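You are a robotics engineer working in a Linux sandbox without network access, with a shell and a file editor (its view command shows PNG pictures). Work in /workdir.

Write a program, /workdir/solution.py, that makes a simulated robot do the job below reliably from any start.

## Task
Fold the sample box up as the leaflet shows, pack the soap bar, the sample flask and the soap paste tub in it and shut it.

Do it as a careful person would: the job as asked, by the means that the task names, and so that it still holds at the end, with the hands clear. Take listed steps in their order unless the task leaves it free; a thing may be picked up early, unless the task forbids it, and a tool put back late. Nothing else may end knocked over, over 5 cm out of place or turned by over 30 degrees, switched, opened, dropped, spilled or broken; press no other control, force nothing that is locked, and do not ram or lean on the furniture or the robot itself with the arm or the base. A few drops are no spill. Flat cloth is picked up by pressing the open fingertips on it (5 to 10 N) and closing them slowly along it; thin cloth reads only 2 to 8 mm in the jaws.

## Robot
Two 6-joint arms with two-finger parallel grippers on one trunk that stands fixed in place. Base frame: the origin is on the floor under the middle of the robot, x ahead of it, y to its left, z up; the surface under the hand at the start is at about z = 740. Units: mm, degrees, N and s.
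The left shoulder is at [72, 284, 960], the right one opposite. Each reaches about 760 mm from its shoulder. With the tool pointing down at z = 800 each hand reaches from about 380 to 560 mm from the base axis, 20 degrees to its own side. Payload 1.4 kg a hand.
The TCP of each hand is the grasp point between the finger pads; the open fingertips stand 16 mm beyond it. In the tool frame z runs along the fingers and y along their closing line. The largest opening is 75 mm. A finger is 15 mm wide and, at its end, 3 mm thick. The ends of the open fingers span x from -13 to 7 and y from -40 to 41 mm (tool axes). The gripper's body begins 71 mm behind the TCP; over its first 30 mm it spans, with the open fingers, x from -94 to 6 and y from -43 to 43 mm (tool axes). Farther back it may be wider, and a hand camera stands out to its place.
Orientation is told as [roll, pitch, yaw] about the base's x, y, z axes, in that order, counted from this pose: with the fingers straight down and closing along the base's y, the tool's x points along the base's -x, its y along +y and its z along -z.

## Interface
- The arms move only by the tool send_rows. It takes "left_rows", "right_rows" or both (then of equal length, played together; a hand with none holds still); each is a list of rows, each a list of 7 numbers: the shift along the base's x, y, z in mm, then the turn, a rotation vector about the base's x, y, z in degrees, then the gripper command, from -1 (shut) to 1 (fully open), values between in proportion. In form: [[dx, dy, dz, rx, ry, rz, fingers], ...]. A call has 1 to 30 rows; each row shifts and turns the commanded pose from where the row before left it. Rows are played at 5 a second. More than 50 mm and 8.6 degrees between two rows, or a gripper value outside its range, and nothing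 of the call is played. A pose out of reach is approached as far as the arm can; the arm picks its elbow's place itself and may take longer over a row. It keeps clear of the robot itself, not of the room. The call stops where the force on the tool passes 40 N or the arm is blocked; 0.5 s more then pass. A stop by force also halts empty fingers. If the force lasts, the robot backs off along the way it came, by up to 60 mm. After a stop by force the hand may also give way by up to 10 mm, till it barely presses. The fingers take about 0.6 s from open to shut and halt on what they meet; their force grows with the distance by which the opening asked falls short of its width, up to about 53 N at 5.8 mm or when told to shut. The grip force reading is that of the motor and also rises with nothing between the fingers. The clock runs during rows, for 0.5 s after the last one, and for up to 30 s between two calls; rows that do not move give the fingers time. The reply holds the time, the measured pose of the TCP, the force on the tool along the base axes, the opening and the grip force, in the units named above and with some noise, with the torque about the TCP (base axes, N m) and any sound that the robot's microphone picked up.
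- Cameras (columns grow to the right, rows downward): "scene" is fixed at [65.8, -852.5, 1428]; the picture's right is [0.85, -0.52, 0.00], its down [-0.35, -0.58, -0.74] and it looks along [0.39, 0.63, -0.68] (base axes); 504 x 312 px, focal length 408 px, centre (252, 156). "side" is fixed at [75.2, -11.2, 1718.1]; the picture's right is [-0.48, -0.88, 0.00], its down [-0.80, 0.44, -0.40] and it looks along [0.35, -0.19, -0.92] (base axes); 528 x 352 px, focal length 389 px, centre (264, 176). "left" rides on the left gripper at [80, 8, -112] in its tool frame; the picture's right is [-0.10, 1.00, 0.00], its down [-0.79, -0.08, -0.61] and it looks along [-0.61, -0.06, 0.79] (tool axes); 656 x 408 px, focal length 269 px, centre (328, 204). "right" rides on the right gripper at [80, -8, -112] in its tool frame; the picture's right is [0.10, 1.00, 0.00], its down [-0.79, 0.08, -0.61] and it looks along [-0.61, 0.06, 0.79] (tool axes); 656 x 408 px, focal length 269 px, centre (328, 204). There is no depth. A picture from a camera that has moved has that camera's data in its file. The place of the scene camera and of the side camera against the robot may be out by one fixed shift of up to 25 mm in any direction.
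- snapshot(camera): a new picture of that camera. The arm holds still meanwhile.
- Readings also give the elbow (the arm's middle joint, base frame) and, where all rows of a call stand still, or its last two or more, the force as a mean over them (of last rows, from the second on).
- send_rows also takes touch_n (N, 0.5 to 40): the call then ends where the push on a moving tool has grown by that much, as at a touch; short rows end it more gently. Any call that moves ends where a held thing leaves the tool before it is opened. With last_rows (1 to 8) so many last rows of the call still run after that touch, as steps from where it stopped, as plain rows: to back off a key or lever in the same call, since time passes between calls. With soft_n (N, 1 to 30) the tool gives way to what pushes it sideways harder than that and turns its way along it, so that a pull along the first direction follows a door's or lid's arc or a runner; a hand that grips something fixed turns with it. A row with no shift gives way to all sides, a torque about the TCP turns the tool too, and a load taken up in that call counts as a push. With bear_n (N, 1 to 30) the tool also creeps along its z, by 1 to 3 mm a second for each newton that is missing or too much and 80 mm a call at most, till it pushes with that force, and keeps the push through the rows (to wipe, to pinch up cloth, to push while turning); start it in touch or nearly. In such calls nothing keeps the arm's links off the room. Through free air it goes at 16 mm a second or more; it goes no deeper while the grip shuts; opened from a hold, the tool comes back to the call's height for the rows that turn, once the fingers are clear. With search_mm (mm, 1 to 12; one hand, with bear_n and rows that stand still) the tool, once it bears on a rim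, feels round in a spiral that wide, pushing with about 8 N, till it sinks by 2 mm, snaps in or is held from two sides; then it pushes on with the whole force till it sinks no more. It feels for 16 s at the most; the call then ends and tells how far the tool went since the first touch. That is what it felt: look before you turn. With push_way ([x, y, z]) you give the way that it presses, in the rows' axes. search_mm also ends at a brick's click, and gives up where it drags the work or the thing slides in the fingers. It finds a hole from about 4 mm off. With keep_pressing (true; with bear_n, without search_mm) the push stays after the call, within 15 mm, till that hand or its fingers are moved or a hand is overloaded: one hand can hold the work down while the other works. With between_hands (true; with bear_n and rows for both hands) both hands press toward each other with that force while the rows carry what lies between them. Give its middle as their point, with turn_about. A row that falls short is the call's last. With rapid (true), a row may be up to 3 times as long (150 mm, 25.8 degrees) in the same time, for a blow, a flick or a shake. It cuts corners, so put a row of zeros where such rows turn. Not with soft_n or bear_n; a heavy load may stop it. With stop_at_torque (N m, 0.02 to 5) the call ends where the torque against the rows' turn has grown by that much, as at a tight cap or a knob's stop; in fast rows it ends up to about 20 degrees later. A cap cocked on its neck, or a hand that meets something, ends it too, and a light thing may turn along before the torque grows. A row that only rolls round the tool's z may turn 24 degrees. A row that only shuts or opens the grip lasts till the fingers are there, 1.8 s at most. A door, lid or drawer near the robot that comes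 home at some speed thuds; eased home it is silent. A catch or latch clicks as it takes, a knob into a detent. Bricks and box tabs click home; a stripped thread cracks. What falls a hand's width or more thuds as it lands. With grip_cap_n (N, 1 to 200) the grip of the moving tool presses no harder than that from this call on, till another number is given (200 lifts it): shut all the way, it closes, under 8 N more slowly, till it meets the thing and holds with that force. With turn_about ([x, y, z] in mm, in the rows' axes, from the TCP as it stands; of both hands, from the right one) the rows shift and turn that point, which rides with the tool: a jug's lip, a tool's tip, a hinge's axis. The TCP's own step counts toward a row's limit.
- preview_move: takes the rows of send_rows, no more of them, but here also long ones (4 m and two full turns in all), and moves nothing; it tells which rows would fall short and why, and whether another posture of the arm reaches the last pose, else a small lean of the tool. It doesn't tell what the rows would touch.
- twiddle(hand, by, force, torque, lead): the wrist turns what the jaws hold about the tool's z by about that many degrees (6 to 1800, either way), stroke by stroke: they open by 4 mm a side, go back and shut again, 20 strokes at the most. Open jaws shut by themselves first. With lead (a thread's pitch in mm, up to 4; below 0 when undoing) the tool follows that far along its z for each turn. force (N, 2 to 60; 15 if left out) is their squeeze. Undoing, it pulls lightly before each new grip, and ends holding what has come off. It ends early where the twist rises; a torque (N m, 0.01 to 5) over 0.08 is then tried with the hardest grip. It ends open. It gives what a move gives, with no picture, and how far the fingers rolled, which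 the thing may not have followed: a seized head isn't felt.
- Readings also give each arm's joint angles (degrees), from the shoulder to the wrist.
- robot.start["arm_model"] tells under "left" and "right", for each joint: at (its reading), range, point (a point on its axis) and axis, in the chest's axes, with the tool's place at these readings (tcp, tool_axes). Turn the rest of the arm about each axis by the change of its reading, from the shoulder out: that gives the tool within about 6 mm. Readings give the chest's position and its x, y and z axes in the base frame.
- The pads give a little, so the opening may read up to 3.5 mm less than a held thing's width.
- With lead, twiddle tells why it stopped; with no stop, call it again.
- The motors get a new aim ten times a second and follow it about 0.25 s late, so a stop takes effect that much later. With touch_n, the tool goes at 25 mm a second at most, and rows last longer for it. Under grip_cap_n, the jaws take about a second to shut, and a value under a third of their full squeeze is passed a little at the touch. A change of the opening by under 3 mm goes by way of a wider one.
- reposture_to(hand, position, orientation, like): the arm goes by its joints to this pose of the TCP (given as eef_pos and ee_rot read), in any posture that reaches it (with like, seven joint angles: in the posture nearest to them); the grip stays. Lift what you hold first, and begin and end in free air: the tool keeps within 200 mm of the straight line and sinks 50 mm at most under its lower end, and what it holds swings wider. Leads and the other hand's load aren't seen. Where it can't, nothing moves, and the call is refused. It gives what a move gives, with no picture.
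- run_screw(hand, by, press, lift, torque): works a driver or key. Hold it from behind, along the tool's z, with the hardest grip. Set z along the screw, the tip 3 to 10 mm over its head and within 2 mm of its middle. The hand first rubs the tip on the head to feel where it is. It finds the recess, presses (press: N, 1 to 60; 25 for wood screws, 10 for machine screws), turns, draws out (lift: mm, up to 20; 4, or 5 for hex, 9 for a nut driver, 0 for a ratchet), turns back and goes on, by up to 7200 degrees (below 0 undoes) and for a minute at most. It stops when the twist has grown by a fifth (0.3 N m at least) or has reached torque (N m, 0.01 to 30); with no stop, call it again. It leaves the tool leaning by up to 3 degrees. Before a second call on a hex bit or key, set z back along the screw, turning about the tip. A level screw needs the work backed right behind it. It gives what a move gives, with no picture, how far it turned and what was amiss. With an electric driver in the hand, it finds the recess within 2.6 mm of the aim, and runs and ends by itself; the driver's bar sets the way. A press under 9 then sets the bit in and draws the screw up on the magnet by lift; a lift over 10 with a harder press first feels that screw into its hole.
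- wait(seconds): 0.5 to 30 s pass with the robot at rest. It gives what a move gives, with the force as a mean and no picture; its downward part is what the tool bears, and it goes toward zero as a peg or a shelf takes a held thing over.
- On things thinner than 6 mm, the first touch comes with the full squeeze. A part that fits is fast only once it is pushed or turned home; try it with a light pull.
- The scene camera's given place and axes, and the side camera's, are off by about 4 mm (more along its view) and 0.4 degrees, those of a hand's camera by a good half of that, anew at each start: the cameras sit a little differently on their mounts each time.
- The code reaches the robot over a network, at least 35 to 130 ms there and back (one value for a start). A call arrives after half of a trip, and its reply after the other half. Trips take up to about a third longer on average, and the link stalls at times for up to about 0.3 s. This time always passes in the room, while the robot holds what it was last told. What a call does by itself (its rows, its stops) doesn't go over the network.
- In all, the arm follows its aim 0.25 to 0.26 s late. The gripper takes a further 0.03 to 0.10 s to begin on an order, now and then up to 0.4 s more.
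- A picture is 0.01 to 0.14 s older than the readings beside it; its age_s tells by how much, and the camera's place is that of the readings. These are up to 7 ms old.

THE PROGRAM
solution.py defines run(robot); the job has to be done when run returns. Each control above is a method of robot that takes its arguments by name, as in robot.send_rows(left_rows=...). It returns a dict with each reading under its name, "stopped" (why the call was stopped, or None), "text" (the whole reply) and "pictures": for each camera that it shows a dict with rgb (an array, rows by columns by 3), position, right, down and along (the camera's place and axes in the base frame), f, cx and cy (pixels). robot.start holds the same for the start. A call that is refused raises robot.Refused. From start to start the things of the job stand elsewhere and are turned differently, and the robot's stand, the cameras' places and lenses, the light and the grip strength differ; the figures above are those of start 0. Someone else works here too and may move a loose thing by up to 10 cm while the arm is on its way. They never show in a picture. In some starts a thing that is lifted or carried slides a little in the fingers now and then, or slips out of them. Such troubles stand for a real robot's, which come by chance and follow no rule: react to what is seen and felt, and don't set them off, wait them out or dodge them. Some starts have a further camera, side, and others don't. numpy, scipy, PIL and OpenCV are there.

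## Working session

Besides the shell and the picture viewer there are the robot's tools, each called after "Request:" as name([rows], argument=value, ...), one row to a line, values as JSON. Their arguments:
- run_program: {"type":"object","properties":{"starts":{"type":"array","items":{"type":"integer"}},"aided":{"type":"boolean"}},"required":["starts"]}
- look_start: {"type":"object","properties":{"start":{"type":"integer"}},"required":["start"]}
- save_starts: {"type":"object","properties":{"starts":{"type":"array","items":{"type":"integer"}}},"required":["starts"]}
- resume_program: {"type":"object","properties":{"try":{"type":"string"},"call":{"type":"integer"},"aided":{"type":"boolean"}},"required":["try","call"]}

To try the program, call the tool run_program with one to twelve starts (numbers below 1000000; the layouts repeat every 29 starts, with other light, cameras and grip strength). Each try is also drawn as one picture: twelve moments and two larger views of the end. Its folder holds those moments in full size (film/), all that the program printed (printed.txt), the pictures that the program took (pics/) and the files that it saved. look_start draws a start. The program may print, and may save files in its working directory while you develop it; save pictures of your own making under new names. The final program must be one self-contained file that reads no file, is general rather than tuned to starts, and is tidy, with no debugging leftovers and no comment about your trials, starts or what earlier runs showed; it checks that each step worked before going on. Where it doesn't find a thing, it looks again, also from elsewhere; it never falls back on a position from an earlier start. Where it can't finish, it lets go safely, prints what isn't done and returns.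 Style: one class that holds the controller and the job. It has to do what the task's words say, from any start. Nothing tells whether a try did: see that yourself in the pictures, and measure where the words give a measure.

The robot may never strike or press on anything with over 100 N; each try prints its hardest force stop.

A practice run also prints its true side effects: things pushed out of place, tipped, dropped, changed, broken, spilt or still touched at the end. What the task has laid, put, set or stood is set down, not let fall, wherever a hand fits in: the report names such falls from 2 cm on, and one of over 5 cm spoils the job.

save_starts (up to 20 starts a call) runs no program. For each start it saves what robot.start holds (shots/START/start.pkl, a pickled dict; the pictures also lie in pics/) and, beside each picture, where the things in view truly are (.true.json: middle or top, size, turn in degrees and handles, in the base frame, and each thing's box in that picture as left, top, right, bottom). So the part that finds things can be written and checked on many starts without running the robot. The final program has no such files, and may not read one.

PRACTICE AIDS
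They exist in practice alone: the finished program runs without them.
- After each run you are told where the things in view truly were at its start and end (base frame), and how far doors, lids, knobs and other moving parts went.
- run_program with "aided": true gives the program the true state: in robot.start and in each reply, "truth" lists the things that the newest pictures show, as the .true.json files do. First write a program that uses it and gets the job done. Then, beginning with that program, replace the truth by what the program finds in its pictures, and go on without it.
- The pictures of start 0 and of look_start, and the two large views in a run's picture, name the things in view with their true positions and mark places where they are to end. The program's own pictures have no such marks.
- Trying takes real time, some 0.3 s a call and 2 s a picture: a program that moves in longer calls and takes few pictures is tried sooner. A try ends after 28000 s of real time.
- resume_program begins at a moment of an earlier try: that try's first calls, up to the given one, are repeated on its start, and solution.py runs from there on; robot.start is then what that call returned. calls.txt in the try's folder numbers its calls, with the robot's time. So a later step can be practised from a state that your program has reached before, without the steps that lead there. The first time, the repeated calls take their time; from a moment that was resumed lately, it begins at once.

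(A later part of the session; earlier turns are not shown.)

```bash
cd /workdir && cat dev/f7.py && cat dev/devtail.py && cat dev/k && cat dev/build.py
```

```text
def run(robot):
    c=Dev(robot,STATE)
    n='inner wall'
    spots=[s for s in c.flat_spots('front wall') if s[1]<80]
    s=c.sweep_stroke(n,170);s.bases,s.base_costs=shift(0,3,0)@s.bases[2:3],s.base_costs[2:3];s.touches=FRONT
    w=ready(c,s,spots);c.sweep(n,w,165,10);done(c,w)
    c.mark('hooked')

import pickle, time, os, sys
DRY=globals().get('DRY')
np.set_printoptions(precision=1, suppress=True, linewidth=200)
SH={'inner wall':'iw','wall top':'wt','front wall':'fw','back wall':'bw','lid':'lid','lid flap':'flap','left side':'Ls','right side':'Rs','left front ear':'Lfe','right front ear':'Rfe','left back ear':'Lbe','right back ear':'Rbe','left lid wing':'Lw','right lid wing':'Rw'}
class Link:
    def __init__(s, robot, owner): s.r=robot; s.o=owner; s.start=robot.start; s.Refused=robot.Refused
    def __getattr__(s, name):
        def call(**k):
            s.o.calls+=1
            r=getattr(s.r,name)(**k)
            if r.get('stopped') or 'out of reach' in r['text']: s.o.p(s.o.calls,'stop',(r['stopped'] or '')[:75],*[l[:150] for l in r['text'].split('\n') if 'reach' in l])
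            if 'truth' in r:
                s.o.seen=r['truth']
                for t in r['truth']: s.o.T[t['name'].replace('sample box ','')]=t
            return r
        return call
class Dev(BoxPacker):
    def __init__(s, robot, state=None):
        s.calls=0; s.T={}; s.seen=robot.start.get('truth',[])
        for t in s.seen: s.T[t['name'].replace('sample box ','')]=t
        if state: s.__dict__.update(pickle.loads(state)); s.robot=Link(robot,s)
        else: super().__init__(Link(robot,s))
        s.log=open('log.txt','w')
    def p(s,*a): print(*a,file=s.log,flush=True)
    def mark(s,name):
        pickle.dump({k:v for k,v in s.__dict__.items() if k not in('robot','log','fit')},open(f'state_{name}.pkl','wb'))
        s.p('MARK',name,'call',s.calls)
    def truth(s):
        o=[]
        for t in s.seen:
            n=t['name'].replace('sample box ','')
            if n in SH and (abs(t['now'])>0.5 or (SH[n]+'=')[:3] in getattr(s,'told',{})): o.append('%s=%.0f'%(SH[n],t['now']+1e-3))
            if t['name']=='sample box': o.append('box(%d %d %d y%d t%d)'%(*t['centre'],t['yaw'],t['tilt']))
        new=[x for x in sorted(o) if s.__dict__.setdefault('told',{}).get(x[:3])!=x];s.told.update({x[:3]:x for x in new})
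        return ' '.join(new)
    def true_place(s):
        b=s.T['sample box'];return np.array([*b['centre'][:2],b['yaw']])
    def play(s,tracks,**k):
        for h,t in tracks.items():
            m=min(leeway(q) for q,*_ in t)
            if m<2: s.p('!! leeway',h,round(m),min((q for q,*_ in t),key=leeway))
            assert m>-5
        q0={h:s.read_joints(h) for h in tracks}
        try: return super().play(tracks,**k)
        finally:
            with open('moves.pk','ab') as f:
                for h in tracks: a=s.arms[h];pickle.dump((h,sys._getframe(1).f_code.co_name,q0[h],s.read_joints(h),joints_for(h,a.sent@shift(0,0,TIP)),a.way,a.push,a.aim-s.true_joints(h),len(tracks[h])),f)
            r=s.reading;B=inverse(s.box) if s.box is not None else np.eye(4)
            extra=[l for l in r['text'].split('\n') if not l.startswith(('left_','right_','chest','clock','left joints','right joints')) and 'mean' not in l and 'stops so far' not in l]
            s.p(s.calls,r['clock'],*['%s aim%s e%s F%s w%.1f g%.0f'%(h[0].upper(),(B@s.aim(h))[:3,3].round().astype(int),gap(B@s.aim(h),B@s.tip(h))[:3],(B[:3,:3]@r[h+'_ft_force']).round().astype(int),r[h+'_width'],r[h+'_gripper_force']) for h in tracks],*extra,s.truth())
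    def look(s,camera):
        v=super().look(camera)
        pickle.dump(dict({k:x for k,x in v.items() if k!='image'},T=s.T,seen=s.seen,box=s.box,arms=s.arms,reading={k:x for k,x in s.reading.items() if k!='pictures'}),open('v%03d_%s.pkl'%(s.calls,camera),'wb'))
        s.p(s.calls,'look',camera,s.truth())
        return v
    def find_mount(s,*a):
        if not DRY: super().find_mount(*a)
    def fit_blank(s,view,guess,reach):
        if DRY: return guess,0,0
        t=time.process_time();o=super().fit_blank(view,guess,reach);s.p('  fit_blank seen',o[2],gap(guess,o[0]),'%.1fs'%(time.process_time()-t));return o
    def calibrate(s):
        super().calibrate();s.p('  calib',s.places[s.place],'rms %.2f'%s.fit.fun.std(),*[s.arms[h].error[:6] for h in HANDS])
def tool(p,yaw,pitch=0,roll=0): return frame(turn(EZ,yaw)@turn(EY,pitch)@turn(EX,roll)@DOWN,p)
HOME={'left':tool([290,330,960],0),'right':tool([290,-380,960],0)}
def calib(c):
    c.places=[c.true_place()];c.place=0;c.box=on_table(*c.places[0])
    [c.travel(h,REST) for h in HANDS]
    for h in HANDS:
        first=True
        for (u,v,z),dy,pi,ro in (((0,40,170),0,10,0),((0,40,120),50,5,0),((0,40,120),-50,5,0),((30,-60,70),0,-10,20),((20,100,90),0,-10,-20)):
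            p=carry(c.box,(u,v,z));az=np.degrees(np.arctan2(p[1]-300*SIGN[h],p[0]-60))
            while leeway(joints_for(h,tool(p,az+dy,pi,ro)))<8 and pi>-40: pi-=5
            c.travel(h,c.joints(h,tool(p,az+dy,pi,ro)))
            view=c.look(h)
            if first: c.find_mount(h,[view,c.robot.start['pictures'][h]]);c.p('mount',c.arms[h].mount[:3,3])
            c.sight_blank(h,view,54 if first else 18);first=False
        c.travel(h,REST)
    c.mark('cal')

def ori(z,x):
    z=unit(z);x=unit(np.array(x,float)-z*(z@x));return np.c_[x,np.cross(z,x),z]
def lean(az,tilt): return turn(EZ,az)[:3,:3]@np.array([np.sin(np.radians(tilt)),0,-np.cos(np.radians(tilt))])
def azv(az): return turn(EZ,az)[:3,0]
def ang(c,n): return c.T[{v:k for k,v in SH.items()}[n]]['now']
def retruth(c):
    if not hasattr(c,'off'): c.off=c.box@inverse(on_table(*c.true_place()))
    c.box=c.off@on_table(*c.true_place())

def trueroom(c):
    for n in ('soap bar','sample flask','soap paste tub'):
        if n in c.T:
            t=c.T[n];c.items[n]=SimpleNamespace(pose=getattr(c,'off',np.eye(4))@shift(*t['centre'])@turn(EZ,t['yaw']),size=np.array(t['size']))
def show(c,w):
    for x in (w,getattr(w,'hold',None)):
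        if x: R=(x.base@x.grip);c.p('  way',x.hand,'cost %.2f'%x.cost,'base',x.base[:3,3],'z',R[:3,2],'x',R[:3,0])
def setroom(c,tb):
    P=c.table=on_table(*tb)
    c.room=furniture(P,10)
def trueangles(c):
    for n in PANELS:
        if n in c.T: c.angles[n]=c.T[n]['now']
def upd(c,cam='scene'):
    if cam: c.look(cam)
    if not DRY: retruth(c);trueangles(c)
    trueroom(c)
def mv(c,tg):
    w=min(filter(None,[c.plan(c.carry_stroke(n,c.box,tg),c.box) for n in ('left side','right side')]),key=lambda w:w.cost)
    c.carry_box(w,tg);upd(c,w.hand);c.p('=moved',gap(tg,c.box));c.travel(w.hand,REST);upd(c)
def ready(c,s,spots=None,limit=3):
    w=c.plan(s,c.box,spots)
    if not w or w.cost>limit+.5:
        for i,b in enumerate(c.box_places()):
            w=c.plan(s,b,spots)
            if w and w.cost<limit+i/100: break
        c.p('=to',i,gap(np.eye(4),inverse(c.table)@b)[[0,1,5]]);mv(c,b);w=c.plan(s,c.box,spots)
    show(c,w)
    if spots is not None: c.hold_down(w.hold)
    return w
def done(c,w):
    upd(c,w.hand);c.travel(w.hand,REST)
    if hasattr(w,'hold'): c.let_up(w.hold)
    upd(c)
#!/bin/bash
/workdir/dev/l "$@" | grep -E "[a-z]=|^=|stop|MARK|!!|click|thud|sound" | grep -vE "w0.[0-9] g(39|4.)" | sed -E 's/ (bw|lid|flap|Lw|Rw|fw|wt|iw)=-?[01]\b//g'
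import sys,glob,base64,zlib,pickle
src=''.join(open(f).read() for f in sorted(glob.glob('/workdir/src/[0-8]*.py')))
if len(sys.argv)>1:
    src+=open('/workdir/dev/devtail.py').read()
    st=None
    if len(sys.argv)>2:
        d=pickle.load(open(f'/workdir/runs/{sys.argv[2]}/state_{sys.argv[3]}.pkl','rb'));d['reading'].pop('pictures',None)
        print('resume call',d['calls']);st=base64.b64encode(zlib.compress(pickle.dumps(d)))
    src+='\nimport base64,zlib\nSTATE=%s\n'%('zlib.decompress(base64.b64decode(%r))'%st if st else None)
    src+=open(f'/workdir/dev/{sys.argv[1]}.py').read()
else: src+=open('/workdir/src/90_run.py').read()
open('/workdir/solution.py','w').write(src)
compile(src,'solution.py','exec')
```

```bash
cd /workdir && cat src/00_head.py src/03_vision.py src/05_strokes.py src/08_class.py
```

```text
"""Folds the sample box, packs the three soap samples in it and shuts it."""
from types import SimpleNamespace

import cv2
import numpy as np
from scipy.optimize import least_squares
from scipy.spatial import cKDTree
from scipy.spatial.transform import Rotation

HANDS = ("left", "right")
SIGN = {"left": 1, "right": -1}
OTHER = {"left": "right", "right": "left"}
EX, EY, EZ = np.eye(3)
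DOWN = np.diag([-1.0, 1.0, -1.0, 1.0])
TABLE = 740.0
CARD = 2.8
TIP = 16.0
HOLD = 20.0
PRESS = 23.0
CREASE = 1.3
LONGEST_LEAD = 125.0
FREE = np.zeros(3)
STIFFNESS = np.array([80.0, 80, 80, 10, 10, 10])
FRICTION = np.array([0.43, 0.66, 0.88, 0.97, 0.78, 0.75])
LOAD_FRICTION = np.array([0, 0.073, 0, 0, 0, 0])
SAG = np.array([0, 0.025, 0.02, 0, 1.1, 0])
JOINT_RANGE = np.array([[-148, 173], [-88, 118], [2, 175], [-88, 88], [2, 178], [-118, 118]], float)
LINKS = ((20, 0, 0), (0, 0, 264), (245, 0, 60), (74, 0, 0), (0, 0, 0), (166.3 + TIP, 0, -44))
BODY = [(np.eye(4), (-50, -450, 790), (170, 450, 870)), (np.eye(4), (0, -45, 0), (105, 45, 1800)),
        (np.eye(4), (0, 240, 860), (120, 360, 1010)), (np.eye(4), (0, -360, 860), (120, -240, 1010))]
REST = np.array([12.0, -12, 95, 80, 90, 0])
FINGER_BALLS = np.array([(-6, 12, -66, 13), (-45, 12, -68, 12), (-84, 12, -78, 12), (-2, 6, -38, 8), (-24, 5, -38, 7)], float)
HAND_BALLS = np.array([(x, y, -89, 14) for x in (-11, -47, -83) for y in (-32, 0, 32)]
                      + [(-44, 0, z, 30) for z in (-120, -150, -182)] + [(30, 0, -137, 12), (84, 0, -134, 22)], float)
ARM_BALLS = {1: np.array([(0, 0, z, 42) for z in (140, 200, 264)], float),
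             2: np.array([(x, 0, 60, 36) for x in (60, 110, 155, 200, 245)], float),
             3: np.array([(74, 0, 72, 40), (35, 0, 25, 32)], float)}

CELL, MAP = 7, 170
# The free part of the mat, from the middle of the leaflet; x points to the wall behind it.
MAT = np.array([(100, -545), (100, -210), (-96, -210), (-96, 210), (100, 210), (100, 535), (-450, 535), (-450, -545)], float)
# Each panel: its parent, the middle of its crease, the way it lies from there, its half length and its width.
PANELS = {
    "left side": ("floor", (-91.5, 0), 180, 78.2, 49), "right side": ("floor", (91.5, 0), 0, 78.2, 49),
    "left front ear": ("left side", (-115.8, -78.2), -90, 22.7, 58.8),
    "right front ear": ("right side", (115.8, -78.2), -90, 22.7, 58.8),
    "left back ear": ("left side", (-115.8, 78.2), 90, 22.7, 55.3),
    "right back ear": ("right side", (115.8, 78.2), 90, 22.7, 55.3),
    "front wall": ("floor", (0, -81.5), -90, 90.5, 49.1), "wall top": ("front wall", (0, -130.6), -90, 87, 6.8),
    "inner wall": ("wall top", (0, -137.4), -90, 87, 45.8), "back wall": ("floor", (0, 81.5), 90, 90.5, 49),
    "lid": ("back wall", (0, 130.5), 90, 87, 152.9), "lid flap": ("lid", (0, 283.4), 90, 80, 40.1),
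    "left lid wing": ("lid", (-87, 207), 180, 69, 39), "right lid wing": ("lid", (87, 207), 0, 69, 39)}
FRONT = ("front wall", "wall top", "inner wall", "left front ear", "right front ear")
# Half of the flat blank's outline, from the middle of its floor; the lid lies toward +y.
OUTLINE = np.array([
    (0, -183.2), (32.5, -183.2), (34.5, -186.2), (66.5, -186.2), (68.5, -183.2), (87, -183.2), (87, -138),
    (np.nan, np.nan), (93, -137), (129, -137), (138.5, -115), (138.5, -78.2), (140.5, -78.2), (140.5, 78.2),
    (138.5, 78.2), (138.5, 109), (128.7, 133.5), (93, 133.5), (np.nan, np.nan), (93.9, 137.9), (101.5, 142.7),
    (109, 150.7), (115, 159.3), (120.5, 169.5), (126, 183), (126, 261.4), (87, 276), (np.nan, np.nan),
    (80.4, 283.4), (71, 323.5), (0, 323.5)])
# Silhouette of one open finger as its hand's camera sees it, from the TCP in tool axes.
FINGER = np.array([
    (6, 61.4, -59.2), (6, 61.5, -51.7), (6, 52.1, -28.9), (6, 44.7, -11.2), (6, 40.1, 15), (6, 37.5, 15.6),
    (-5.2, 37.5, 16), (-19.1, 37.5, 0.2), (-35.7, 37.5, -25.2)])


def unit(v):
    v = np.asarray(v, float)
    return v / np.maximum(np.linalg.norm(v, axis=-1, keepdims=True), 1e-9)


def turn(axis, degrees):
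    """Pose, or poses, turned about a unit axis through the origin."""
    x, y, z = axis
    cross = np.array([[0, -z, y, 0], [z, 0, -x, 0], [-y, x, 0, 0], [0, 0, 0, 0]])
    angle = np.radians(np.asarray(degrees, float))[..., None, None]
    return np.eye(4) + np.sin(angle) * cross + (1 - np.cos(angle)) * (cross @ cross)


def frame(rotation=np.eye(3), origin=(0, 0, 0)):
    pose = np.eye(4)
    pose[:3, :3], pose[:3, 3] = rotation[:3, :3], origin
    return pose


def shift(x, y, z):
    pose = np.tile(np.eye(4), np.broadcast(x, y, z).shape + (1, 1))
    pose[..., 0, 3], pose[..., 1, 3], pose[..., 2, 3] = x, y, z
    return pose


def grid(*ranges):
    """All combinations of the ranges' values, as one flat array for each range."""
    return [part.ravel().astype(float) for part in np.meshgrid(*ranges, indexing="ij")]


def inverse(pose):
    return np.linalg.inv(pose)


def carry(pose, points):
    """A point or a row of points, taken along by a pose or by each of many poses."""
    points = np.asarray(points, float)
    origin = pose[..., :3, 3] if points.ndim == 1 else pose[..., None, :3, 3]
    return points @ np.swapaxes(pose[..., :3, :3], -1, -2) + origin


def gap(start, end):
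    """Shift and rotation vector (degrees) that lead from one pose to another."""
    spin = Rotation.from_matrix(end[:3, :3] @ start[:3, :3].T).as_rotvec(degrees=True)
    return np.r_[end[:3, 3] - start[:3, 3], spin]


def nudge(pose, step):
    """The pose after a shift and a turn about its own origin."""
    angle = np.linalg.norm(step[3:])
    return frame(turn(unit(step[3:]), angle) @ pose, pose[:3, 3] + step[:3])


def on_table(x, y, yaw):
    return shift(x, y, TABLE) @ turn(EZ, yaw)


def joint_axes(hand):
    return -SIGN[hand] * EZ, EY, EY, EY, SIGN[hand] * EZ, -SIGN[hand] * EX


def links(hand, q):
    """Poses of an arm's six links, each from its joint, and last that of the fingertips."""
    pose, poses = shift(60, 300 * SIGN[hand], 960), []
    for axis, angle, link in zip(joint_axes(hand), np.moveaxis(q - (0, 0, 90, 0, 90, 0), -1, 0), LINKS):
        poses.append(pose @ turn(axis, angle))
        pose = poses[-1] @ shift(*link)
    return poses + [pose @ turn(EY, 90)]


def forward(hand, q):
    return links(hand, q)[-1]


def joints_for(hand, pose):
    """Joint angles for fingertip poses; out of reach, the elbow comes out under its range."""
    side = SIGN[hand]
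    x, y, z = np.moveaxis(carry(pose, (-44, 0, -166.3 - TIP)) - (60, 300 * side, 960), -1, 0)
    yaw = np.arctan2(y, x)
    local = turn(EZ, -np.degrees(yaw)) @ pose
    pitch = (np.arctan2(-local[..., 2, 2], local[..., 0, 2]) + np.pi / 2) % (2 * np.pi) - np.pi / 2
    swing = np.arcsin(np.clip(local[..., 1, 2], -1, 1))
    out, up = np.hypot(x, y) - 20 - 74 * np.cos(pitch), z + 74 * np.sin(pitch)
    upper, fore = 264.0, np.hypot(245, 60)
    cosine = (out ** 2 + up ** 2 - upper ** 2 - fore ** 2) / (2 * upper * fore)
    bend = np.arccos(np.clip(cosine, -1, 1)) - np.arccosh(np.maximum(cosine, 1))
    shoulder = np.arctan2(out, up) - np.arctan2(fore * np.sin(bend), upper + fore * np.cos(bend))
    elbow = bend + np.arctan2(60, 245)
    rest = turn(EZ, -np.degrees(swing)) @ turn(EY, -np.degrees(pitch)) @ local
    return np.degrees(np.stack([-side * yaw, shoulder, elbow, pitch - shoulder - elbow + np.pi / 2,
                                np.pi / 2 + side * swing, -side * np.arctan2(rest[..., 2, 1], rest[..., 1, 1])], -1))


def leeway(q):
    """Degrees left to the nearest joint limit or to the stretched elbow."""
    return np.minimum(np.minimum(q - JOINT_RANGE[:, 0], JOINT_RANGE[:, 1] - q).min(-1), (q[..., 2] - 24) / 2)


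def joint_torque(hand, poses, point, force):
    """Torque in N m on each joint from a force at a point."""
    return np.stack([(np.cross(pose[..., :3, :3] @ axis, point - pose[..., :3, 3]) * force).sum(-1)
                     for pose, axis in zip(poses, joint_axes(hand))], -1) / 1000


def lead_for(hand, q, force, at=0):
    """How far the command has to lead the joints to push with a force, and the share of it that they are given."""
    poses = links(hand, q)
    lead = np.degrees(joint_torque(hand, poses, carry(poses[6], at * EY), force) / STIFFNESS)
    share = LONGEST_LEAD / np.maximum(np.linalg.norm(carry(forward(hand, q + lead) - poses[6], -TIP * EZ), axis=-1), LONGEST_LEAD)
    return lead * share[..., None], share


def weight_torque(hand, q):
    """Rough torque of the arm's own weight on each joint."""
    poses = links(hand, q)
    points = np.array(poses)[:, :3, 3]
    centres = (points[1] + points[2]) / 2, (points[2] + points[3]) / 2, points[4], points[4] + 70 * poses[6][:3, 2]
    return sum(joint_torque(hand, poses, centre, -weight * EZ) * (np.arange(6) <= link)
               for link, centre, weight in zip((1, 2, 3, 4), centres, (13.7, 9.8, 7.8, 6.9)))


def hand_balls(tip, width):
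    """Balls (centre, radius) that cover a gripper and its camera, but for the ends of the fingers."""
    fingers = [carry(tip @ shift(0, side * width / 2, 0), FINGER_BALLS[:, :3] * (1, side, 1)) for side in (1, -1)]
    return (np.concatenate(fingers + [carry(tip, HAND_BALLS[:, :3])], -2),
            np.r_[FINGER_BALLS[:, 3], FINGER_BALLS[:, 3], HAND_BALLS[:, 3]])


def arm_balls(hand, q, width):
    poses = links(hand, q)
    parts = [hand_balls(poses[6], width)] + [(carry(poses[link], balls[:, :3]), balls[:, 3]) for link, balls in ARM_BALLS.items()]
    return np.concatenate([centres for centres, _ in parts], -2), np.concatenate([radii for _, radii in parts])


def block_distance(points, block):
    """Distance of points from a block, given as its pose with its lowest and highest corner."""
    pose, low, high = block
    local = (points - pose[:3, 3]) @ pose[:3, :3]
    beyond = np.maximum(low - local, local - high)
    return np.linalg.norm(np.maximum(beyond, 0), axis=-1) + np.minimum(beyond.max(-1), 0)


def clearance(balls, blocks):
    """Least distance between a set of balls, or each of many sets, and some blocks."""
    centres, radii = balls
    return np.min([(block_distance(centres, block) - radii).min(-1) for block in blocks], 0, initial=999)


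def ball_distance(balls, others):
    """Least distance between each set of balls and one other set."""
    (centres, radii), (points, sizes) = balls, others
    squares = (centres ** 2).sum(-1)[..., None] - 2 * centres @ points.T + (points ** 2).sum(-1)
    return (np.sqrt(np.abs(squares)) - radii[:, None] - sizes).min((-1, -2))


def flat_crease(name):
    """A crease's frame on the flat blank: x along it, y toward its panel, z up."""
    _, middle, way, _, _ = PANELS[name]
    return shift(*middle, CARD / 2) @ turn(EZ, way - 90)


def folded(angles):
    """For each panel, the pose that takes it from the flat blank to where the folds put it."""
    poses = {"floor": np.eye(4)}
    for name, (parent, *_) in PANELS.items():
        poses[name] = poses[parent] @ flat_crease(name) @ turn(EX, angles[name]) @ inverse(flat_crease(name))
    return poses


def project(view, camera, points):
    """Pixels of points as a camera at the given pose sees them."""
    local = (points - camera[:3, 3]) @ camera[:3, :3]
    return local[..., :2] / np.maximum(local[..., 2:], 1) * view["f"] + (view["cx"] - 0.5, view["cy"] - 0.5)


def unproject(view, camera, pixels, height):
    """Points at a height that the pixels show."""
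    flat = (np.asarray(pixels, float) - (view["cx"] - 0.5, view["cy"] - 0.5)) / view["f"]
    rays = flat @ camera[:3, :2].T + camera[:3, 2]
    return camera[:3, 3] + rays * (height - camera[2, 3]) / np.minimum(rays[..., 2:], -1e-3)


def sample(image, pixels, outside=np.nan):
    grid = np.asarray(pixels, np.float32).reshape(-1, pixels.shape[-2], 2)
    values = cv2.remap(image, grid, None, cv2.INTER_LINEAR, borderValue=(outside,) * 3)
    return values.reshape(pixels.shape[:-1] + image.shape[2:])


def outline_points(spacing):
    """Points along the flat blank's upper edge, with their outward normals."""
    points, normals = [], []
    for a, b in zip(OUTLINE, OUTLINE[1:]):
        length = np.linalg.norm(b - a)
        if length > 6:
            way, count = (b - a) / length, max(1, int(length / spacing))
            for along in (np.arange(count) + 0.5) / count * (length - 2) + 1:
                points.append((*(a + along * way), CARD))
                normals.append((way[1], -way[0], 0))
    mirror = np.array([-1, 1, 1])
    return np.r_[points, points * mirror], np.r_[normals, normals * mirror]


def greenness(image):
    shade = np.log(image + 4)
    return shade[..., 1] - (shade[..., 0] + shade[..., 2]) / 2


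def is_mat(image):
    red, green, blue = np.moveaxis(image, -1, 0)
    return (greenness(image) > 0.115) & (green > 1.04 * red) & (green > blue) & (green > 35)


def is_card(image):
    return (np.abs(greenness(image)) < 0.08) & (image.min(-1) > 95) & (image.max(-1) < 1.5 * image.min(-1))


def plan_view(views, test):
    """Map of the table's plane, in cells round the robot, of how often the views pass a colour test there."""
    cells = np.moveaxis(np.mgrid[-MAP:MAP + 1, -MAP:MAP + 1], 0, -1) * CELL
    points = np.dstack([cells, np.full(cells.shape[:2], TABLE)])
    return np.sum([sample(test(cv2.GaussianBlur(view["image"], (0, 0), 1)).astype(np.float32),
                          project(view, view["pose"], points), 0) for view in views], 0)


def stencil(corners, yaw):
    """Signed distance (mm, above zero inside) from a turned polygon, in the cells of a plan view."""
    reach = int(np.linalg.norm(corners, axis=1).max() / CELL) + 8
    mask = np.zeros((2 * reach + 1,) * 2, np.uint8)
    spots = (corners @ turn(EZ, yaw)[:2, :2].T / CELL + reach)[:, ::-1]
    cv2.fillPoly(mask, [np.int32(spots * 16)], 1, shift=4)
    return (cv2.distanceTransform(mask, cv2.DIST_L2, 3) - cv2.distanceTransform(1 - mask, cv2.DIST_L2, 3)) * CELL


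def best_place(score, yaws):
    """The place (x, y, yaw) where a score map, made for each yaw, is highest."""
    peaks = [(cv2.minMaxLoc(score(yaw)), yaw) for yaw in yaws]
    (_, _, _, (column, line)), yaw = max(peaks, key=lambda peak: peak[0][1])
    return np.array([(line - MAP) * CELL, (column - MAP) * CELL, yaw], float)


def correlate(plan, kernel):
    return cv2.filter2D(plan.astype(np.float32), -1, kernel.astype(np.float32), borderType=cv2.BORDER_CONSTANT)


def find_table(views):
    """Place of the mat, given as that of the leaflet which stands on it."""
    mat = np.minimum(plan_view(views, is_mat), 1)

    def score(yaw):
        depth = stencil(MAT, yaw)
        return correlate(mat, (depth > 0) * (1 + np.clip(1.2 - depth / 30, 0, 1)))

    return best_place(score, best_place(score, range(-120, 121, 4))[2] + np.arange(-3, 3.1))


def find_blank(views, table):
    """Rough place of the flat blank."""
    mat, card = plan_view(views, is_mat), plan_view(views, is_card)
    half = OUTLINE[~np.isnan(OUTLINE[:, 0])]
    x, y = grid(*[np.arange(-MAP, MAP + 1) * CELL] * 2)
    free = block_distance(np.c_[x, y, x * 0 + TABLE], (table, (-460, -400, -1), (-180, 400, 1))).reshape(mat.shape) < 0

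    def score(yaw):
        depth = stencil(np.r_[half, half[::-1] * (-1, 1)], yaw)
        rim = np.clip(1.2 - np.abs(depth) / 30, 0, 1)
        return free * (correlate(mat, np.where(depth > 0, -1, rim)) + correlate(card, np.where(depth > 0, 0.1 + rim, -rim) / 2))

    return best_place(score, best_place(score, range(-180, 180, 6))[2] + np.arange(-4, 4.1))


def make_stroke(bases, base_costs, grips, keys, touches=()):
    """What a hand has to do: for one base and one grip, its fingertips pass base @ key @ grip for all keys.

    A key is a pose, an opening and a push in the base's axes; grips come with their costs.
    """
    poses, widths, pushes = (np.array(part, float) for part in zip(*keys))
    return SimpleNamespace(bases=np.array(bases), base_costs=np.array(base_costs), grips=grips[0], grip_costs=grips[1],
                           keys=poses, widths=widths, pushes=pushes, touches=touches)


def jaw_grips(pitches=range(-40, 41, 10)):
    """Hands that point down and close along y, pitched about that line."""
    pitch, flip = grid(pitches, (0, 180))
    return shift(0, 0, 5.5 * np.abs(np.sin(np.radians(pitch)))) @ turn(EY, pitch) @ turn(EZ, flip) @ DOWN, (pitch / 30) ** 2


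def pad_grips(width, leans):
    """Open jaws, given by the end of the pad on their +y side (on the other, for a width below zero)."""
    (grips, costs), leans = jaw_grips(), np.array(leans)
    return (turn(EX, leans)[:, None] @ shift(0, -width / 2, 0) @ grips).reshape(-1, 4, 4), ((leans[:, None] / 40) ** 2 + costs).ravel()


def stick_grips(leans, yaws=range(0, 360, 45)):
    """Shut hands that point down or lean in any direction."""
    lean, way, yaw = grid(leans, range(0, 360, 30), yaws)
    keep = (lean > 0) | (way == 0)
    return (turn(EZ, way) @ turn(EY, lean) @ turn(EZ, yaw - way) @ DOWN)[keep], (lean[keep] / 40) ** 2


def hold_stroke(spots):
    """Pressing the shut fingertips on one of some spots (x, y, z, cost) of the box."""
    x, y, z, cost = np.array(spots, float).T
    return make_stroke(shift(x, y, z), cost, stick_grips((0, 20, 40), range(0, 360, 60)), [(np.eye(4), 0, -HOLD * EZ)])


def lift_pose(tilt, width, height=0):
    """Jaws across a panel, tilted about the fingertip that stands in its crease."""
    return shift(0, 0, height) @ turn(EX, tilt) @ shift(0, width / 2, 0)


def sweep_pose(name, angle, radius):
    """Where a pad's end is that pushes a panel to an angle: on its edge at first, then on its face."""
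    sine, cosine = np.sin(np.radians(angle)), np.cos(np.radians(angle))
    reach = PANELS[name][4] if angle < 90 else radius
    return shift(0, reach * cosine + CARD / 2 * sine, max(1.5, reach * sine - CARD / 2 * cosine - (reach - radius)))


def sweep_push(name, angle, radius):
    """The push that holds a freshly folded panel at an angle."""
    force = CREASE * 2 * PANELS[name][3] * np.clip((angle - 12) / 40, 0, 1)
    if angle < 90:
        return -force / PANELS[name][4] / np.sin(np.radians(max(angle, 20))) * EY
    return force / radius * turn(EX, angle)[:3, 2]


def view_stroke(target, distances, width=75):
    """Holding the hand's camera on a point of the box."""
    grips, costs = stick_grips((0, 20, 40), range(0, 360, 30))
    distances = np.array(distances, float)
    grips = grips[:, None] @ shift(0.42 * distances - 80, 0, 128 - 0.91 * distances)
    grips, costs = grips.reshape(-1, 4, 4), np.repeat(costs, len(distances))
    high = grips[:, 2, 3] + target[2] - width / 2 * np.abs(grips[:, 2, 1]) > 45
    return make_stroke([shift(*target)], [0], (grips[high], costs[high]), [(np.eye(4), width, FREE)])


def furniture(table, margin):
    """The leaflet, two walls and the things on the next table, as blocks."""
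    blocks = [(table @ shift(-96, 0, 0) @ turn(EY, 36), (0, -215, 0), (200, 215, 330)), (table, (100, -999, -700), (999, 999, 999)),
              (table, (-999, 535, -700), (999, 999, 999)), (table, (-380, -999, -700), (999, -565, 170))]
    return [(pose, np.subtract(low, margin), np.add(high, margin)) for pose, low, high in blocks]


class BoxPacker:
    """The controller of both arms and the job that they do."""
```

```bash
cd /workdir && cat src/10_motion.py src/30_plan.py
```

```text
    def __init__(self, robot):
        self.robot = robot
        self.reading = robot.start
        self.box = None
        self.sightings = []
        self.angles = dict.fromkeys(PANELS, 0.0)
        self.room = []
        self.items = {}
        self.whites = {}
        self.arms = {}
        for hand in HANDS:
            side = SIGN[hand]
            right = unit((-0.0975 * side, 0.9952, 0))
            down = unit(np.cross((-0.6091, -0.0597 * side, 0.7908), right))
            q = self.read_joints(hand)
            self.arms[hand] = SimpleNamespace(
                sent=self.read_pose(hand), aim=q, width=self.reading[hand + "_width"], way=np.zeros(6),
                trim=np.zeros(6), push=np.zeros(4), last=q, play=np.zeros(6), error=np.zeros(22), stand=np.eye(4),
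                mount=frame(np.c_[right, down, np.cross(right, down)], (79.6, 7.8 * side, -112.1 - TIP)))

    # ---- the arms

    def read_pose(self, hand):
        rotation = Rotation.from_euler("xyz", self.reading[hand + "_ee_rot"], degrees=True).as_matrix()
        return frame(rotation, self.reading[hand + "_eef_pos"]) @ DOWN

    def read_joints(self, hand):
        return joints_for(hand, self.read_pose(hand) @ shift(0, 0, TIP))

    @staticmethod
    def error_terms(hand, q, play):
        """How an arm's zero errors, give under weight and play enter its true joint angles."""
        load = weight_torque(hand, q) - (0, 9, 5, 0, 0, 0)
        return np.c_[np.eye(6), np.diag(load)[:, 1:5], -np.diag(play)]

    def true_joints(self, hand):
        arm, q = self.arms[hand], self.read_joints(hand)
        return q + self.error_terms(hand, q, arm.play) @ arm.error[:16]

    def tip(self, hand):
        """Where the fingertips truly are."""
        return self.pose_at(hand, self.true_joints(hand))

    def aim(self, hand):
        """Where the fingertips were last sent."""
        return self.pose_at(hand, self.arms[hand].aim)

    def pose_at(self, hand, q):
        return self.arms[hand].stand @ forward(hand, q)

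    def joints(self, hand, pose):
        return joints_for(hand, inverse(self.arms[hand].stand) @ pose)

    def row(self, hand, q, width, push):
        """The row that brings the true joints to q, leading each joint by its friction."""
        arm = self.arms[hand]
        arm.way = np.clip(arm.way + (q - arm.aim) / 0.2, -1, 1)
        arm.trim = arm.trim * np.exp(-np.abs(q - arm.aim) / 3)
        arm.aim, arm.width, arm.push = q, width, push
        weight = weight_torque(hand, q)
        lead = lead_for(hand, q, push[:3], push[3])[0] + (FRICTION + LOAD_FRICTION * weight) * arm.way - SAG * weight + arm.trim
        motor = q - self.error_terms(hand, q - arm.error[:6], arm.way) @ arm.error[:16] + lead
        motor = np.clip(motor, JOINT_RANGE[:, 0] + (1, 1, 18, 1, 1, 1), JOINT_RANGE[:, 1] - 1)
        pose = forward(hand, motor) @ shift(0, 0, -TIP)
        step = gap(arm.sent, pose)
        step /= max(1, np.linalg.norm(step[:3]) / 49.5, np.linalg.norm(step[3:]) / 8.5)
        arm.sent = nudge(arm.sent, step)
        return [*map(float, step), float(np.clip(width / 37.5 - 1, -1, 1))]

    def play(self, tracks, **options):
        """Plays lists of (joints, opening), one entry a row, for one hand or both together."""
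        count = max(map(len, tracks.values()))
        for first in range(0, count, 30):
            rows = {hand + "_rows": [self.row(hand, *track[min(i, len(track) - 1)])
                                     for i in range(first, min(first + 30, count))]
                    for hand, track in tracks.items()}
            self.note(self.robot.send_rows(**rows, **options))
            if self.reading["stopped"] or "hand out of reach" in self.reading["text"]:
                self.recover(tracks)
                return False
        return True

    def recover(self, halted):
        """Gives both arms a known command again after a stop; a hand that held still presses on as before."""
        for hand, arm in self.arms.items():
            arm.sent = self.read_pose(hand)
            try:
                self.note(self.robot.reposture_to(hand=hand, position=list(self.reading[hand + "_eef_pos"]),
                                                  orientation=list(self.reading[hand + "_ee_rot"])))
            except self.robot.Refused:
                pass
        for hand, arm in self.arms.items():
            push, arm.push = arm.push, np.zeros(4)
            arm.aim, arm.way = self.true_joints(hand), np.zeros(6)
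            if hand not in halted and push[:3].any():
                self.move(hand, push=push[:3])

    def note(self, reading):
        self.reading = reading
        for hand, arm in self.arms.items():
            q = self.read_joints(hand)
            moved = np.abs(q - arm.last) > 0.15
            arm.play = np.clip(arm.play + moved * (q - arm.last) / 0.2, -1, 1)
            arm.last = np.where(moved, q, arm.last)

    def track(self, hand, poses, width=None, speed=60, push=(0, 0, 0), at=0):
        """Rows along straight lines through fingertip poses, at a speed in mm a second.

        The push (N, at a place along the closing line) builds up evenly on the way.
        """
        arm = self.arms[hand]
        width, push = arm.width if width is None else width, np.r_[push, at]
        poses = [self.aim(hand), *poses]
        steps = [gap(a, b) for a, b in zip(poses, poses[1:])]
        times = np.cumsum([0] + [max(np.linalg.norm(s[:3]) * 5 / speed, np.linalg.norm(s[3:]) / min(6, speed / 8), 1e-3)
                                 for s in steps])
        count = np.ceil(max(times[-1], np.linalg.norm((push - arm.push)[:3]) / 4))
        rows = []
        for part in np.arange(1, count + 1) / count:
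            i = min(np.searchsorted(times, part * times[-1]) - 1, len(steps) - 1)
            pose = nudge(poses[i], steps[i] * (part * times[-1] - times[i]) / (times[i + 1] - times[i]))
            rows.append((self.joints(hand, pose), width, arm.push + part * (push - arm.push)))
        return rows

    def move(self, hand, *poses, width=None, speed=60, push=(0, 0, 0), at=0, **options):
        return self.play({hand: self.track(hand, poses or [self.aim(hand)], width, speed, push, at)}, **options)

    def swing(self, hand, stops, width):
        """Takes an arm through sets of joint angles by turning all joints evenly."""
        arm, rows = self.arms[hand], []
        for start, end in zip([arm.aim, *stops], stops):
            fine = forward(hand, np.linspace(start, end, 6))
            steps = np.array([gap(a, b) for a, b in zip(fine, fine[1:])])
            count = 5 * max(np.linalg.norm(steps[:, :3], axis=1).max() / 32, np.linalg.norm(steps[:, 3:], axis=1).max() / 7.5)
            rows += [*np.linspace(start, end, int(count) + 2)[1:], end]
        self.play({hand: [(q, width, np.zeros(4)) for q in rows]})

    def grip(self, hand, width, **options):
        self.play({hand: [(self.arms[hand].aim, width, self.arms[hand].push)]}, **options)

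    def settle(self, hand, within=1.0, tries=3):
        """Trims the command, in free air, till the fingertips rest on their aim."""
        arm = self.arms[hand]
        for _ in range(tries):
            if np.linalg.norm(gap(self.tip(hand), self.aim(hand))[:3]) < within:
                break
            miss = arm.aim - self.true_joints(hand)
            back = miss * np.sign(arm.way) < -0.1
            arm.trim = np.where(back, -0.15 * np.sign(miss), np.clip(arm.trim + 0.8 * miss, -3, 3))
            arm.way = np.where(np.abs(miss) > 0.1, np.sign(miss), arm.way)
            self.play({hand: [(arm.aim, arm.width, arm.push)] * 2})

    # ---- planning

    def crease(self, name):
        """A crease's frame in the box, as the panels now stand."""
        return folded(self.angles)[PANELS[name][0]] @ flat_crease(name)

    def loose_blocks(self, box, but=()):
        """The raised panels and the samples, as blocks."""
        poses, blocks = folded(self.angles), []
        for name, (_, _, _, half, width) in PANELS.items():
            pose = poses[name] @ flat_crease(name)
            if name not in but and max(pose[2, 3], carry(pose, width * EY)[2]) > 12:
                blocks.append((box @ pose, (-half, 0, -CARD / 2), (half, width, CARD / 2)))
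        return blocks + [(item.pose, -item.size / 2, item.size / 2) for name, item in self.items.items() if name not in but]

    def room_left(self, balls, blocks):
        """Room between an arm and the robot's body, the furniture and some more blocks."""
        return np.minimum(clearance(balls, BODY + self.room + blocks), (balls[0][..., 2] - balls[1]).min(-1) - TABLE)

    def ways_for(self, hand, stroke, box):
        """The ways in which a hand can do a stroke, the best first."""
        poses = box @ stroke.bases[:, None, None] @ stroke.keys @ stroke.grips[:, None]
        q = self.joints(hand, poses)
        free = leeway(q).min(-1) * (np.abs(np.diff(q, axis=-2)).max((-1, -2), initial=0) < 110)
        base, grip = np.nonzero(free > 5)
        if not len(base):
            return []
        q, poses = q[base, grip], poses[base, grip]
        pushing = np.any(stroke.pushes, 1)
        lead, share = lead_for(hand, q[:, pushing], carry(box @ stroke.bases[base] * (1, 1, 1, 0), stroke.pushes[pushing]))
        every = np.concatenate([q, q[:, pushing] + lead], 1)
        free = np.minimum(free[base, grip], leeway(every).min(-1) + 3)
        centres, radii = arm_balls(hand, every, np.r_[stroke.widths, stroke.widths[pushing]])
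        inside = (inverse(self.table) @ poses)[..., 0, 3] - MAT[:, 0].min() - stroke.widths / 2 - 6
        room = np.min([self.room_left((centres[:, :len(pushing)], radii), self.loose_blocks(box, stroke.touches)).min(-1),
                       clearance((centres, radii), BODY).min(-1) + 4,
                       inside.min(-1, where=stroke.pushes[:, 2] < -9, initial=99)], 0)
        cost = (stroke.base_costs[base] + stroke.grip_costs[grip] + 4 * (1 - share).sum(-1)
                + 3 * np.clip(1 - free / 15, 0, 1) ** 2 + 3 * np.clip(1 - room / 20, 0, 1) ** 2)
        return [SimpleNamespace(hand=hand, base=stroke.bases[base[i]], grip=stroke.grips[grip[i]], cost=cost[i], q=q[i],
                                balls=(centres[i].reshape(-1, 3), np.tile(radii, every.shape[1])))
                for i in np.argsort(cost) if room[i] > 4 and free[i] > 5]

    def plan(self, stroke, box, spots=None):
        """The best way to do a stroke; with spots, also the way for the other hand to hold the box down on one."""
        best = None
        for hand in HANDS:
            ways = self.ways_for(hand, stroke, box)[:25]
            if ways and spots is not None:
                holds = self.ways_for(OTHER[hand], hold_stroke(spots), box)
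                holds = holds[:40] + holds[40::len(holds) // 80 + 1]
                ways = [self.with_hold(way, holds) for way in ways[:5] + ways[5::4]] if holds else []
            best = min(filter(None, ways + [best]), key=lambda way: way.cost, default=None)
        return best

    @staticmethod
    def with_hold(way, holds):
        apart = ball_distance((np.array([hold.balls[0] for hold in holds]), holds[0].balls[1]), way.balls)
        cost = [hold.cost for hold in holds] + 5 * np.clip(1 - apart / 70, 0, 1) ** 2 + 99 * (apart < 30)
        way.hold, way.cost = holds[cost.argmin()], way.cost + cost.min()
        return way if cost.min() < 99 else None

    def card_points(self):
        """Points along the edges of all panels as they now stand, in the box."""
        poses = folded(self.angles)
        x, y = grid((-1, -0.5, 0, 0.5, 1), (0.5, 1))
        return np.concatenate([carry(poses[name] @ flat_crease(name), np.c_[x * half, y * width, 0 * x])
                               for name, (_, _, _, half, width) in PANELS.items()])

    def box_room(self, boxes):
        """Room between the box at each of some poses and the things round it, or the table's edge."""
        points = self.card_points()
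        blocks = BODY[1:2] + self.room + self.loose_blocks(self.box, PANELS)
        support = carry(inverse(self.table) @ boxes, [(0, 0, 0), (0, 120, 0)])[..., 0] - MAT[:, 0].min() - (80, 40)
        return np.minimum(clearance((carry(boxes, points), 0), blocks), support.min(-1))

    def box_places(self):
        """Poses to which the box can be slid, the nearest first."""
        x, y, yaw = grid(range(-365, -150, 25), range(-315, 250, 35), range(-60, 61, 12))
        boxes = self.table @ shift(x, y, 0) @ turn(EZ, yaw)
        boxes, room = boxes[self.box_room(boxes) > 4], self.box_room(self.box)
        steps = [gap(self.box, box) for box in boxes]
        for i in np.argsort([np.linalg.norm(step * (1, 1, 1, 2.5, 2.5, 2.5)) for step in steps]):
            if self.box_room(np.array([nudge(self.box, part * steps[i]) for part in (0.2, 0.4, 0.6, 0.8)])).min() > min(0, room - 2):
                yield boxes[i]

    def travel(self, hand, goal, width=None):
        """Takes an arm to joint angles on a way round all that is known to be there."""
        arm, other = self.arms[hand], self.arms[OTHER[hand]]
        width = arm.width if width is None else width
        blocks = self.loose_blocks(self.box) if self.box is not None else []
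        others = arm_balls(OTHER[hand], other.aim, other.width)

        def room(q):
            centres, radii = arm_balls(hand, q, max(width, arm.width))
            tips = carry(forward(hand, q), np.outer((1, -1), max(width, arm.width) / 2 * EY))
            balls = np.concatenate([centres, tips], -2), np.r_[radii, 8, 8]
            return np.minimum(self.room_left(balls, blocks), ball_distance(balls, others) - 10)

        def length(starts, ends):
            q = np.linspace(*np.broadcast_arrays(starts, ends), 16)
            spare = np.min([room(end) - 3 + np.abs(q - end).max(-1) / 3 for end in (arm.aim, goal)], 0)
            lack = np.maximum(np.minimum(spare, 22) - room(q), 0).max(0)
            return np.linalg.norm((q[-1] - q[0]) * (1, 1, 1, 0.6, 0.6, 0.4), axis=-1) + 100 * lack

        stops = [goal]
        if length(arm.aim, goal) > np.linalg.norm(goal - arm.aim) + 1:
            part, up, back = grid((0, 0.3, 0.7, 1), (40, 100, 170, 240), (0, 0.5))
            between = arm.aim + np.outer(part, goal - arm.aim)
            nodes = joints_for(hand, shift(0, 0, up) @ forward(hand, between + np.outer(back, (0, 1, 1, 1, 1, 0)) * (REST - between)))
            nodes = np.clip(nodes, JOINT_RANGE[:, 0] + (5, 5, 35, 5, 5, 5), JOINT_RANGE[:, 1] - 5)
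            first, last = length(arm.aim, nodes), length(nodes, goal)
            a, b = np.array(grid(np.argsort(first)[:12], np.argsort(last)[:12]), int)
            best = np.argmin(first[a] + length(nodes[a], nodes[b]) + last[b])
            stops = [nodes[a[best]], nodes[b[best]], goal]
        self.swing(hand, stops, width)
```

```bash
cd /workdir && cat src/40_fold.py src/45_front.py
```

```text
    # ---- folding

    def place_of(self, way, key):
        return self.box @ way.base @ key @ way.grip

    def go(self, way, *keys, push=FREE, at=0, **options):
        """Moves along keys of a stroke; the push acts so far along the last key's y."""
        return self.move(way.hand, *(self.place_of(way, key) for key in keys), at=at * np.sign(way.grip[1, 1]),
                         push=(self.box @ way.base)[:3, :3] @ push, **options)

    def follow(self, way, keys, **options):
        """Plays keys of a stroke, one a row."""
        rows = [(self.joints(way.hand, self.place_of(way, key)), width, np.r_[(self.box @ way.base)[:3, :3] @ push, 0])
                for key, width, push in keys]
        return self.play({way.hand: rows}, **options)

    def reached(self, way):
        """The key of a stroke at which the hand truly is."""
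        return inverse(self.box @ way.base) @ self.tip(way.hand) @ inverse(way.grip)

    def come_to(self, way, key, width):
        self.travel(way.hand, self.joints(way.hand, self.place_of(way, key)), width)

    def press(self, way, key, force, at=0):
        """Sets the fingertips down gently at a key and presses there."""
        self.go(way, shift(0, 0, 6) @ key, speed=30)
        self.settle(way.hand, 3.5, 2)
        self.go(way, key, push=-3 * EZ, speed=5)
        self.go(way, key, push=-force * EZ, at=at)

    def hold_down(self, hold):
        self.come_to(hold, shift(0, 0, 25), 0)
        self.press(hold, np.eye(4), HOLD)

    def let_up(self, hold):
        self.go(hold)
        self.go(hold, shift(0, 0, 25), speed=40)
        self.travel(hold.hand, REST)

    def along(self, name):
        """Bases along the part of a crease where its panel has the full width, with their costs."""
        places = np.linspace(-1, 1, 5) * (24 if "wing" in name else 50)
        return shift(0, 15 * ("wing" in name), 0) @ self.crease(name) @ shift(places, 0, 0), (places / 100) ** 2

    def flat_spots(self, name):
        """Places where a finger can hold the blank down while a panel is folded, the nearest the cheapest."""
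        x, y = grid((-55, 0, 55), (-105, -45, 0, 45, 105, 160, 205, 250))
        spots = np.c_[x, y, np.full(len(x), CARD)]
        spots = spots[(y > -80) | (self.angles["front wall"] < 5) & ("front" not in name)]
        away = np.linalg.norm(spots - self.crease(name)[:3, 3], axis=1)
        return np.c_[spots, (away / 200) ** 2]

    def lift_stroke(self, name, tilt):
        length = PANELS[name][4]
        keys = [(lift_pose(-3, length, 25), length + 14, FREE), (lift_pose(-3, length), length + 14, -PRESS * EZ),
                (lift_pose(tilt, length - 4), length + 14, -PRESS * EZ)]
        return make_stroke(*self.along(name), jaw_grips(range(-30, 31, 10)), keys, (name,))

    def lift(self, name, way, tilt):
        """Grips a flat panel between its edge and its crease and tilts it up; tells whether it came along."""
        length = PANELS[name][4]
        self.come_to(way, lift_pose(-3, length, 25), length + 14)
        self.press(way, lift_pose(-3, length, 1), 10, at=-12)
        self.grip(way.hand, length + 2, grip_cap_n=200)
        self.go(way, lift_pose(-2, length, 1), push=-PRESS * EZ, at=-12)
        self.grip(way.hand, length - 13, grip_cap_n=19)
        width = self.reading[way.hand + "_width"]
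        if width > length - 10:
            self.go(way, *(lift_pose(part, width, -1) for part in np.linspace(0, tilt, 4)), push=-PRESS * EZ, at=-width / 2, speed=30)
            width = self.reading[way.hand + "_width"]
            self.go(way, lift_pose(tilt / 2, width, 1), push=-5 * EZ, at=-width / 2)
        self.go(way, self.reached(way))
        self.go(way, shift(0, 0, 10) @ self.reached(way), width=length + 12, grip_cap_n=200)
        self.go(way, shift(0, 0, 30) @ self.reached(way))
        return width > length - 10

    def sweep_stroke(self, name, angle):
        length = PANELS[name][4]
        keys = [(shift(0, length + 6, height), length + 12, FREE) for height in (35, 2)]
        keys += [(sweep_pose(name, part, length - 15), length + 12, sweep_push(name, part, length - 15)) for part in (90, angle)]
        return make_stroke(*self.along(name), pad_grips(length + 12, (-5, -15, -25)), keys, (name,))

    def sweep(self, name, way, angle, seconds):
        length = PANELS[name][4]
        radius = length - 15

        def arc(angles, share=1):
            return [(sweep_pose(name, a, radius), length + 12, part * sweep_push(name, a, radius)) for a, part in np.broadcast(angles, share)]

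        self.come_to(way, shift(0, length + 6, 35), length + 12)
        self.go(way, shift(0, length + 6, 2), speed=40)
        self.settle(way.hand, 2)
        self.go(way, sweep_pose(name, 12, radius), speed=20)
        for chunk in np.array_split(np.arange(12, angle - 9, 4), 9):
            self.follow(way, arc(chunk))
        aim = chunk[-1]
        for _ in range(4):
            _, y, z = self.reached(way)[:3, 3]
            miss = angle - (np.degrees(np.arctan2(z, y)) % 360 + 1)
            if miss < 2.5:
                break
            aim += min(miss, 15)
            self.follow(way, arc([aim - min(miss, 15) / 2, aim]))
        self.note(self.robot.wait(seconds=seconds))
        self.follow(way, arc(np.linspace(aim, 80, 10), np.linspace(1, 0, 10)))
        self.go(way, shift(0, 8, length + 20))

    @staticmethod
    def ear_pose(name, angle, height=0):
        """Jaws astride an ear at an angle, from the foot of its crease."""
        return turn(EZ, np.prod(np.sign(PANELS[name][1])) * angle) @ shift(36, 0, 22 + height)

    def ear_stroke(self, name, start, end):
        across, along = np.sign(PANELS[name][1])
        leans = np.array([3, 12, 22])
        bases = shift(91.5 * across, 78.2 * along, CARD / 2) @ turn(EY, across * leans) @ turn(EZ, 90 * along)
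        keys = [(self.ear_pose(name, start, 40), 36, FREE)] + [(self.ear_pose(name, a), 30, FREE) for a in np.linspace(start, end, 5)]
        return make_stroke(bases, (leans / 18) ** 2, jaw_grips(), keys, (name, PANELS[name][0]))

    def twist_ear(self, name, way, start, end, seconds):
        """Pinches an ear and turns it about its crease; tells whether it stayed in the jaws."""
        self.come_to(way, self.ear_pose(name, start, 40), 36)
        self.go(way, self.ear_pose(name, start), speed=40)
        self.settle(way.hand, 2.5)
        self.grip(way.hand, 0, grip_cap_n=15)
        for chunk in np.array_split(np.linspace(start, end, 24), 3):
            self.go(way, *(self.ear_pose(name, a) for a in chunk), speed=35)
        self.note(self.robot.wait(seconds=seconds))
        held = self.reading[way.hand + "_width"] > 1.2
        back = max(start, 0.6 * end)
        self.go(way, *(self.ear_pose(name, a) for a in np.linspace(end, back, 6)), speed=40)
        self.grip(way.hand, 30, grip_cap_n=200)
        self.go(way, self.ear_pose(name, back, 40))
        return held

    def pinch_grips(self, name, places, depth=20):
        """Jaws astride a raised panel."""
        grips, costs = jaw_grips()
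        edge = self.crease(name) @ turn(EX, self.angles[name] - 90) @ shift(places, 0, PANELS[name][4] - depth)
        return (edge[:, None] @ grips).reshape(-1, 4, 4), np.tile(costs, len(places))

    def carry_stroke(self, name, box, target):
        step = gap(box, target)
        keys = [(shift(0, 0, 30), 30, FREE)] + [(inverse(box) @ nudge(box, part * step), 30, FREE) for part in (0, 0.5, 1)]
        return make_stroke([np.eye(4)], [0], self.pinch_grips(name, (-45, 0, 45)), keys, tuple(PANELS))

    def carry_box(self, way, target):
        end = inverse(self.box) @ target
        self.come_to(way, shift(0, 0, 30), 30)
        self.go(way, np.eye(4), speed=40)
        self.grip(way.hand, 0, grip_cap_n=30)
        self.go(way, shift(0, 0, 2) @ end, speed=50)
        self.settle(way.hand, 3)
        self.grip(way.hand, 30, grip_cap_n=200)
        self.go(way, shift(0, 0, 35) @ end)
        self.box = target

    @staticmethod
    def front_key(wall, roll, width, push):
        """A key with a fingertip on the inner wall, for the front wall's angle and the angle rolled over."""
        top = turn(EX, wall) @ shift(0, PANELS["front wall"][4], 0) @ turn(EX, roll / 2) @ shift(0, PANELS["wall top"][4], 0)
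        return shift(*top[:3, 3]) @ sweep_pose("inner wall", wall + roll, 31), width, turn(EX, wall + roll)[:3, :3] @ push

    def raise_stroke(self):
        keys = [(shift(0, 106, height), 58, FREE) for height in (35, 2)]
        keys += [self.front_key(wall, 42, 58, (0, -1.2, 3.6)) for wall in (0, 45, 93)]
        return make_stroke([self.crease("front wall")], [0], pad_grips(58, (-5, -15, -25)), keys, FRONT)

    def raise_front(self, way):
        self.come_to(way, shift(0, 106, 35), 58)
        self.go(way, shift(0, 106, 2), speed=40)
        self.settle(way.hand, 2)
        self.follow(way, [self.front_key(0, roll, 58, np.multiply((0, -2, 3), roll / 42)) for roll in range(9, 43, 3)])
        for chunk in np.array_split(np.arange(0, 94, 3), 5):
            self.follow(way, [self.front_key(wall, 42, 58, (0, -1.2, 3.6)) for wall in chunk])
        self.note(self.robot.wait(seconds=5))
        self.follow(way, [self.front_key(wall, 20, 58, FREE) for wall in np.linspace(110, 45, 12)])
        self.go(way, shift(0, 0, 30) @ self.front_key(45, 20, 58, FREE)[0])

    def roll_stroke(self):
        keys = [(shift(0, 62, 80), 45, FREE), self.front_key(90, 30, 45, 6 * EZ), self.front_key(90, 100, 45, 6 * EZ),
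                (shift(0, -38, 14), 45, FREE)]
        return make_stroke([self.crease("front wall")], [0], pad_grips(-45, (-15, -5, 5)), keys, FRONT)

    def roll_front(self, way):
        self.come_to(way, shift(0, 62, 80), 45)
        self.go(way, self.front_key(85, 25, 45, FREE)[0], push=-2.5 * EY, speed=30)
        for chunk in np.array_split(np.arange(25, 121, 4), 5):
            self.follow(way, [self.front_key(90, roll, 45, min(6.5, roll / 8) * EZ) for roll in chunk])
        self.go(way, shift(0, -36, 24), push=(0, 2, -6), speed=20)
        self.go(way, shift(0, -36, 12), push=(0, 0, -6), speed=20)
        self.look(way.hand)
        for width in (35, 25, 15, 8, 2):
            self.follow(way, [(shift(0, -22.5 + 1.4 - max(w, 9.6) / 2, 12), w, -3 * EZ) for w in (width + 6, width + 3, width)], grip_cap_n=40)
        self.look(way.hand)
        self.go(way, width=30, grip_cap_n=200)
        self.look(way.hand)
        self.go(way, shift(0, -26, 75))
```

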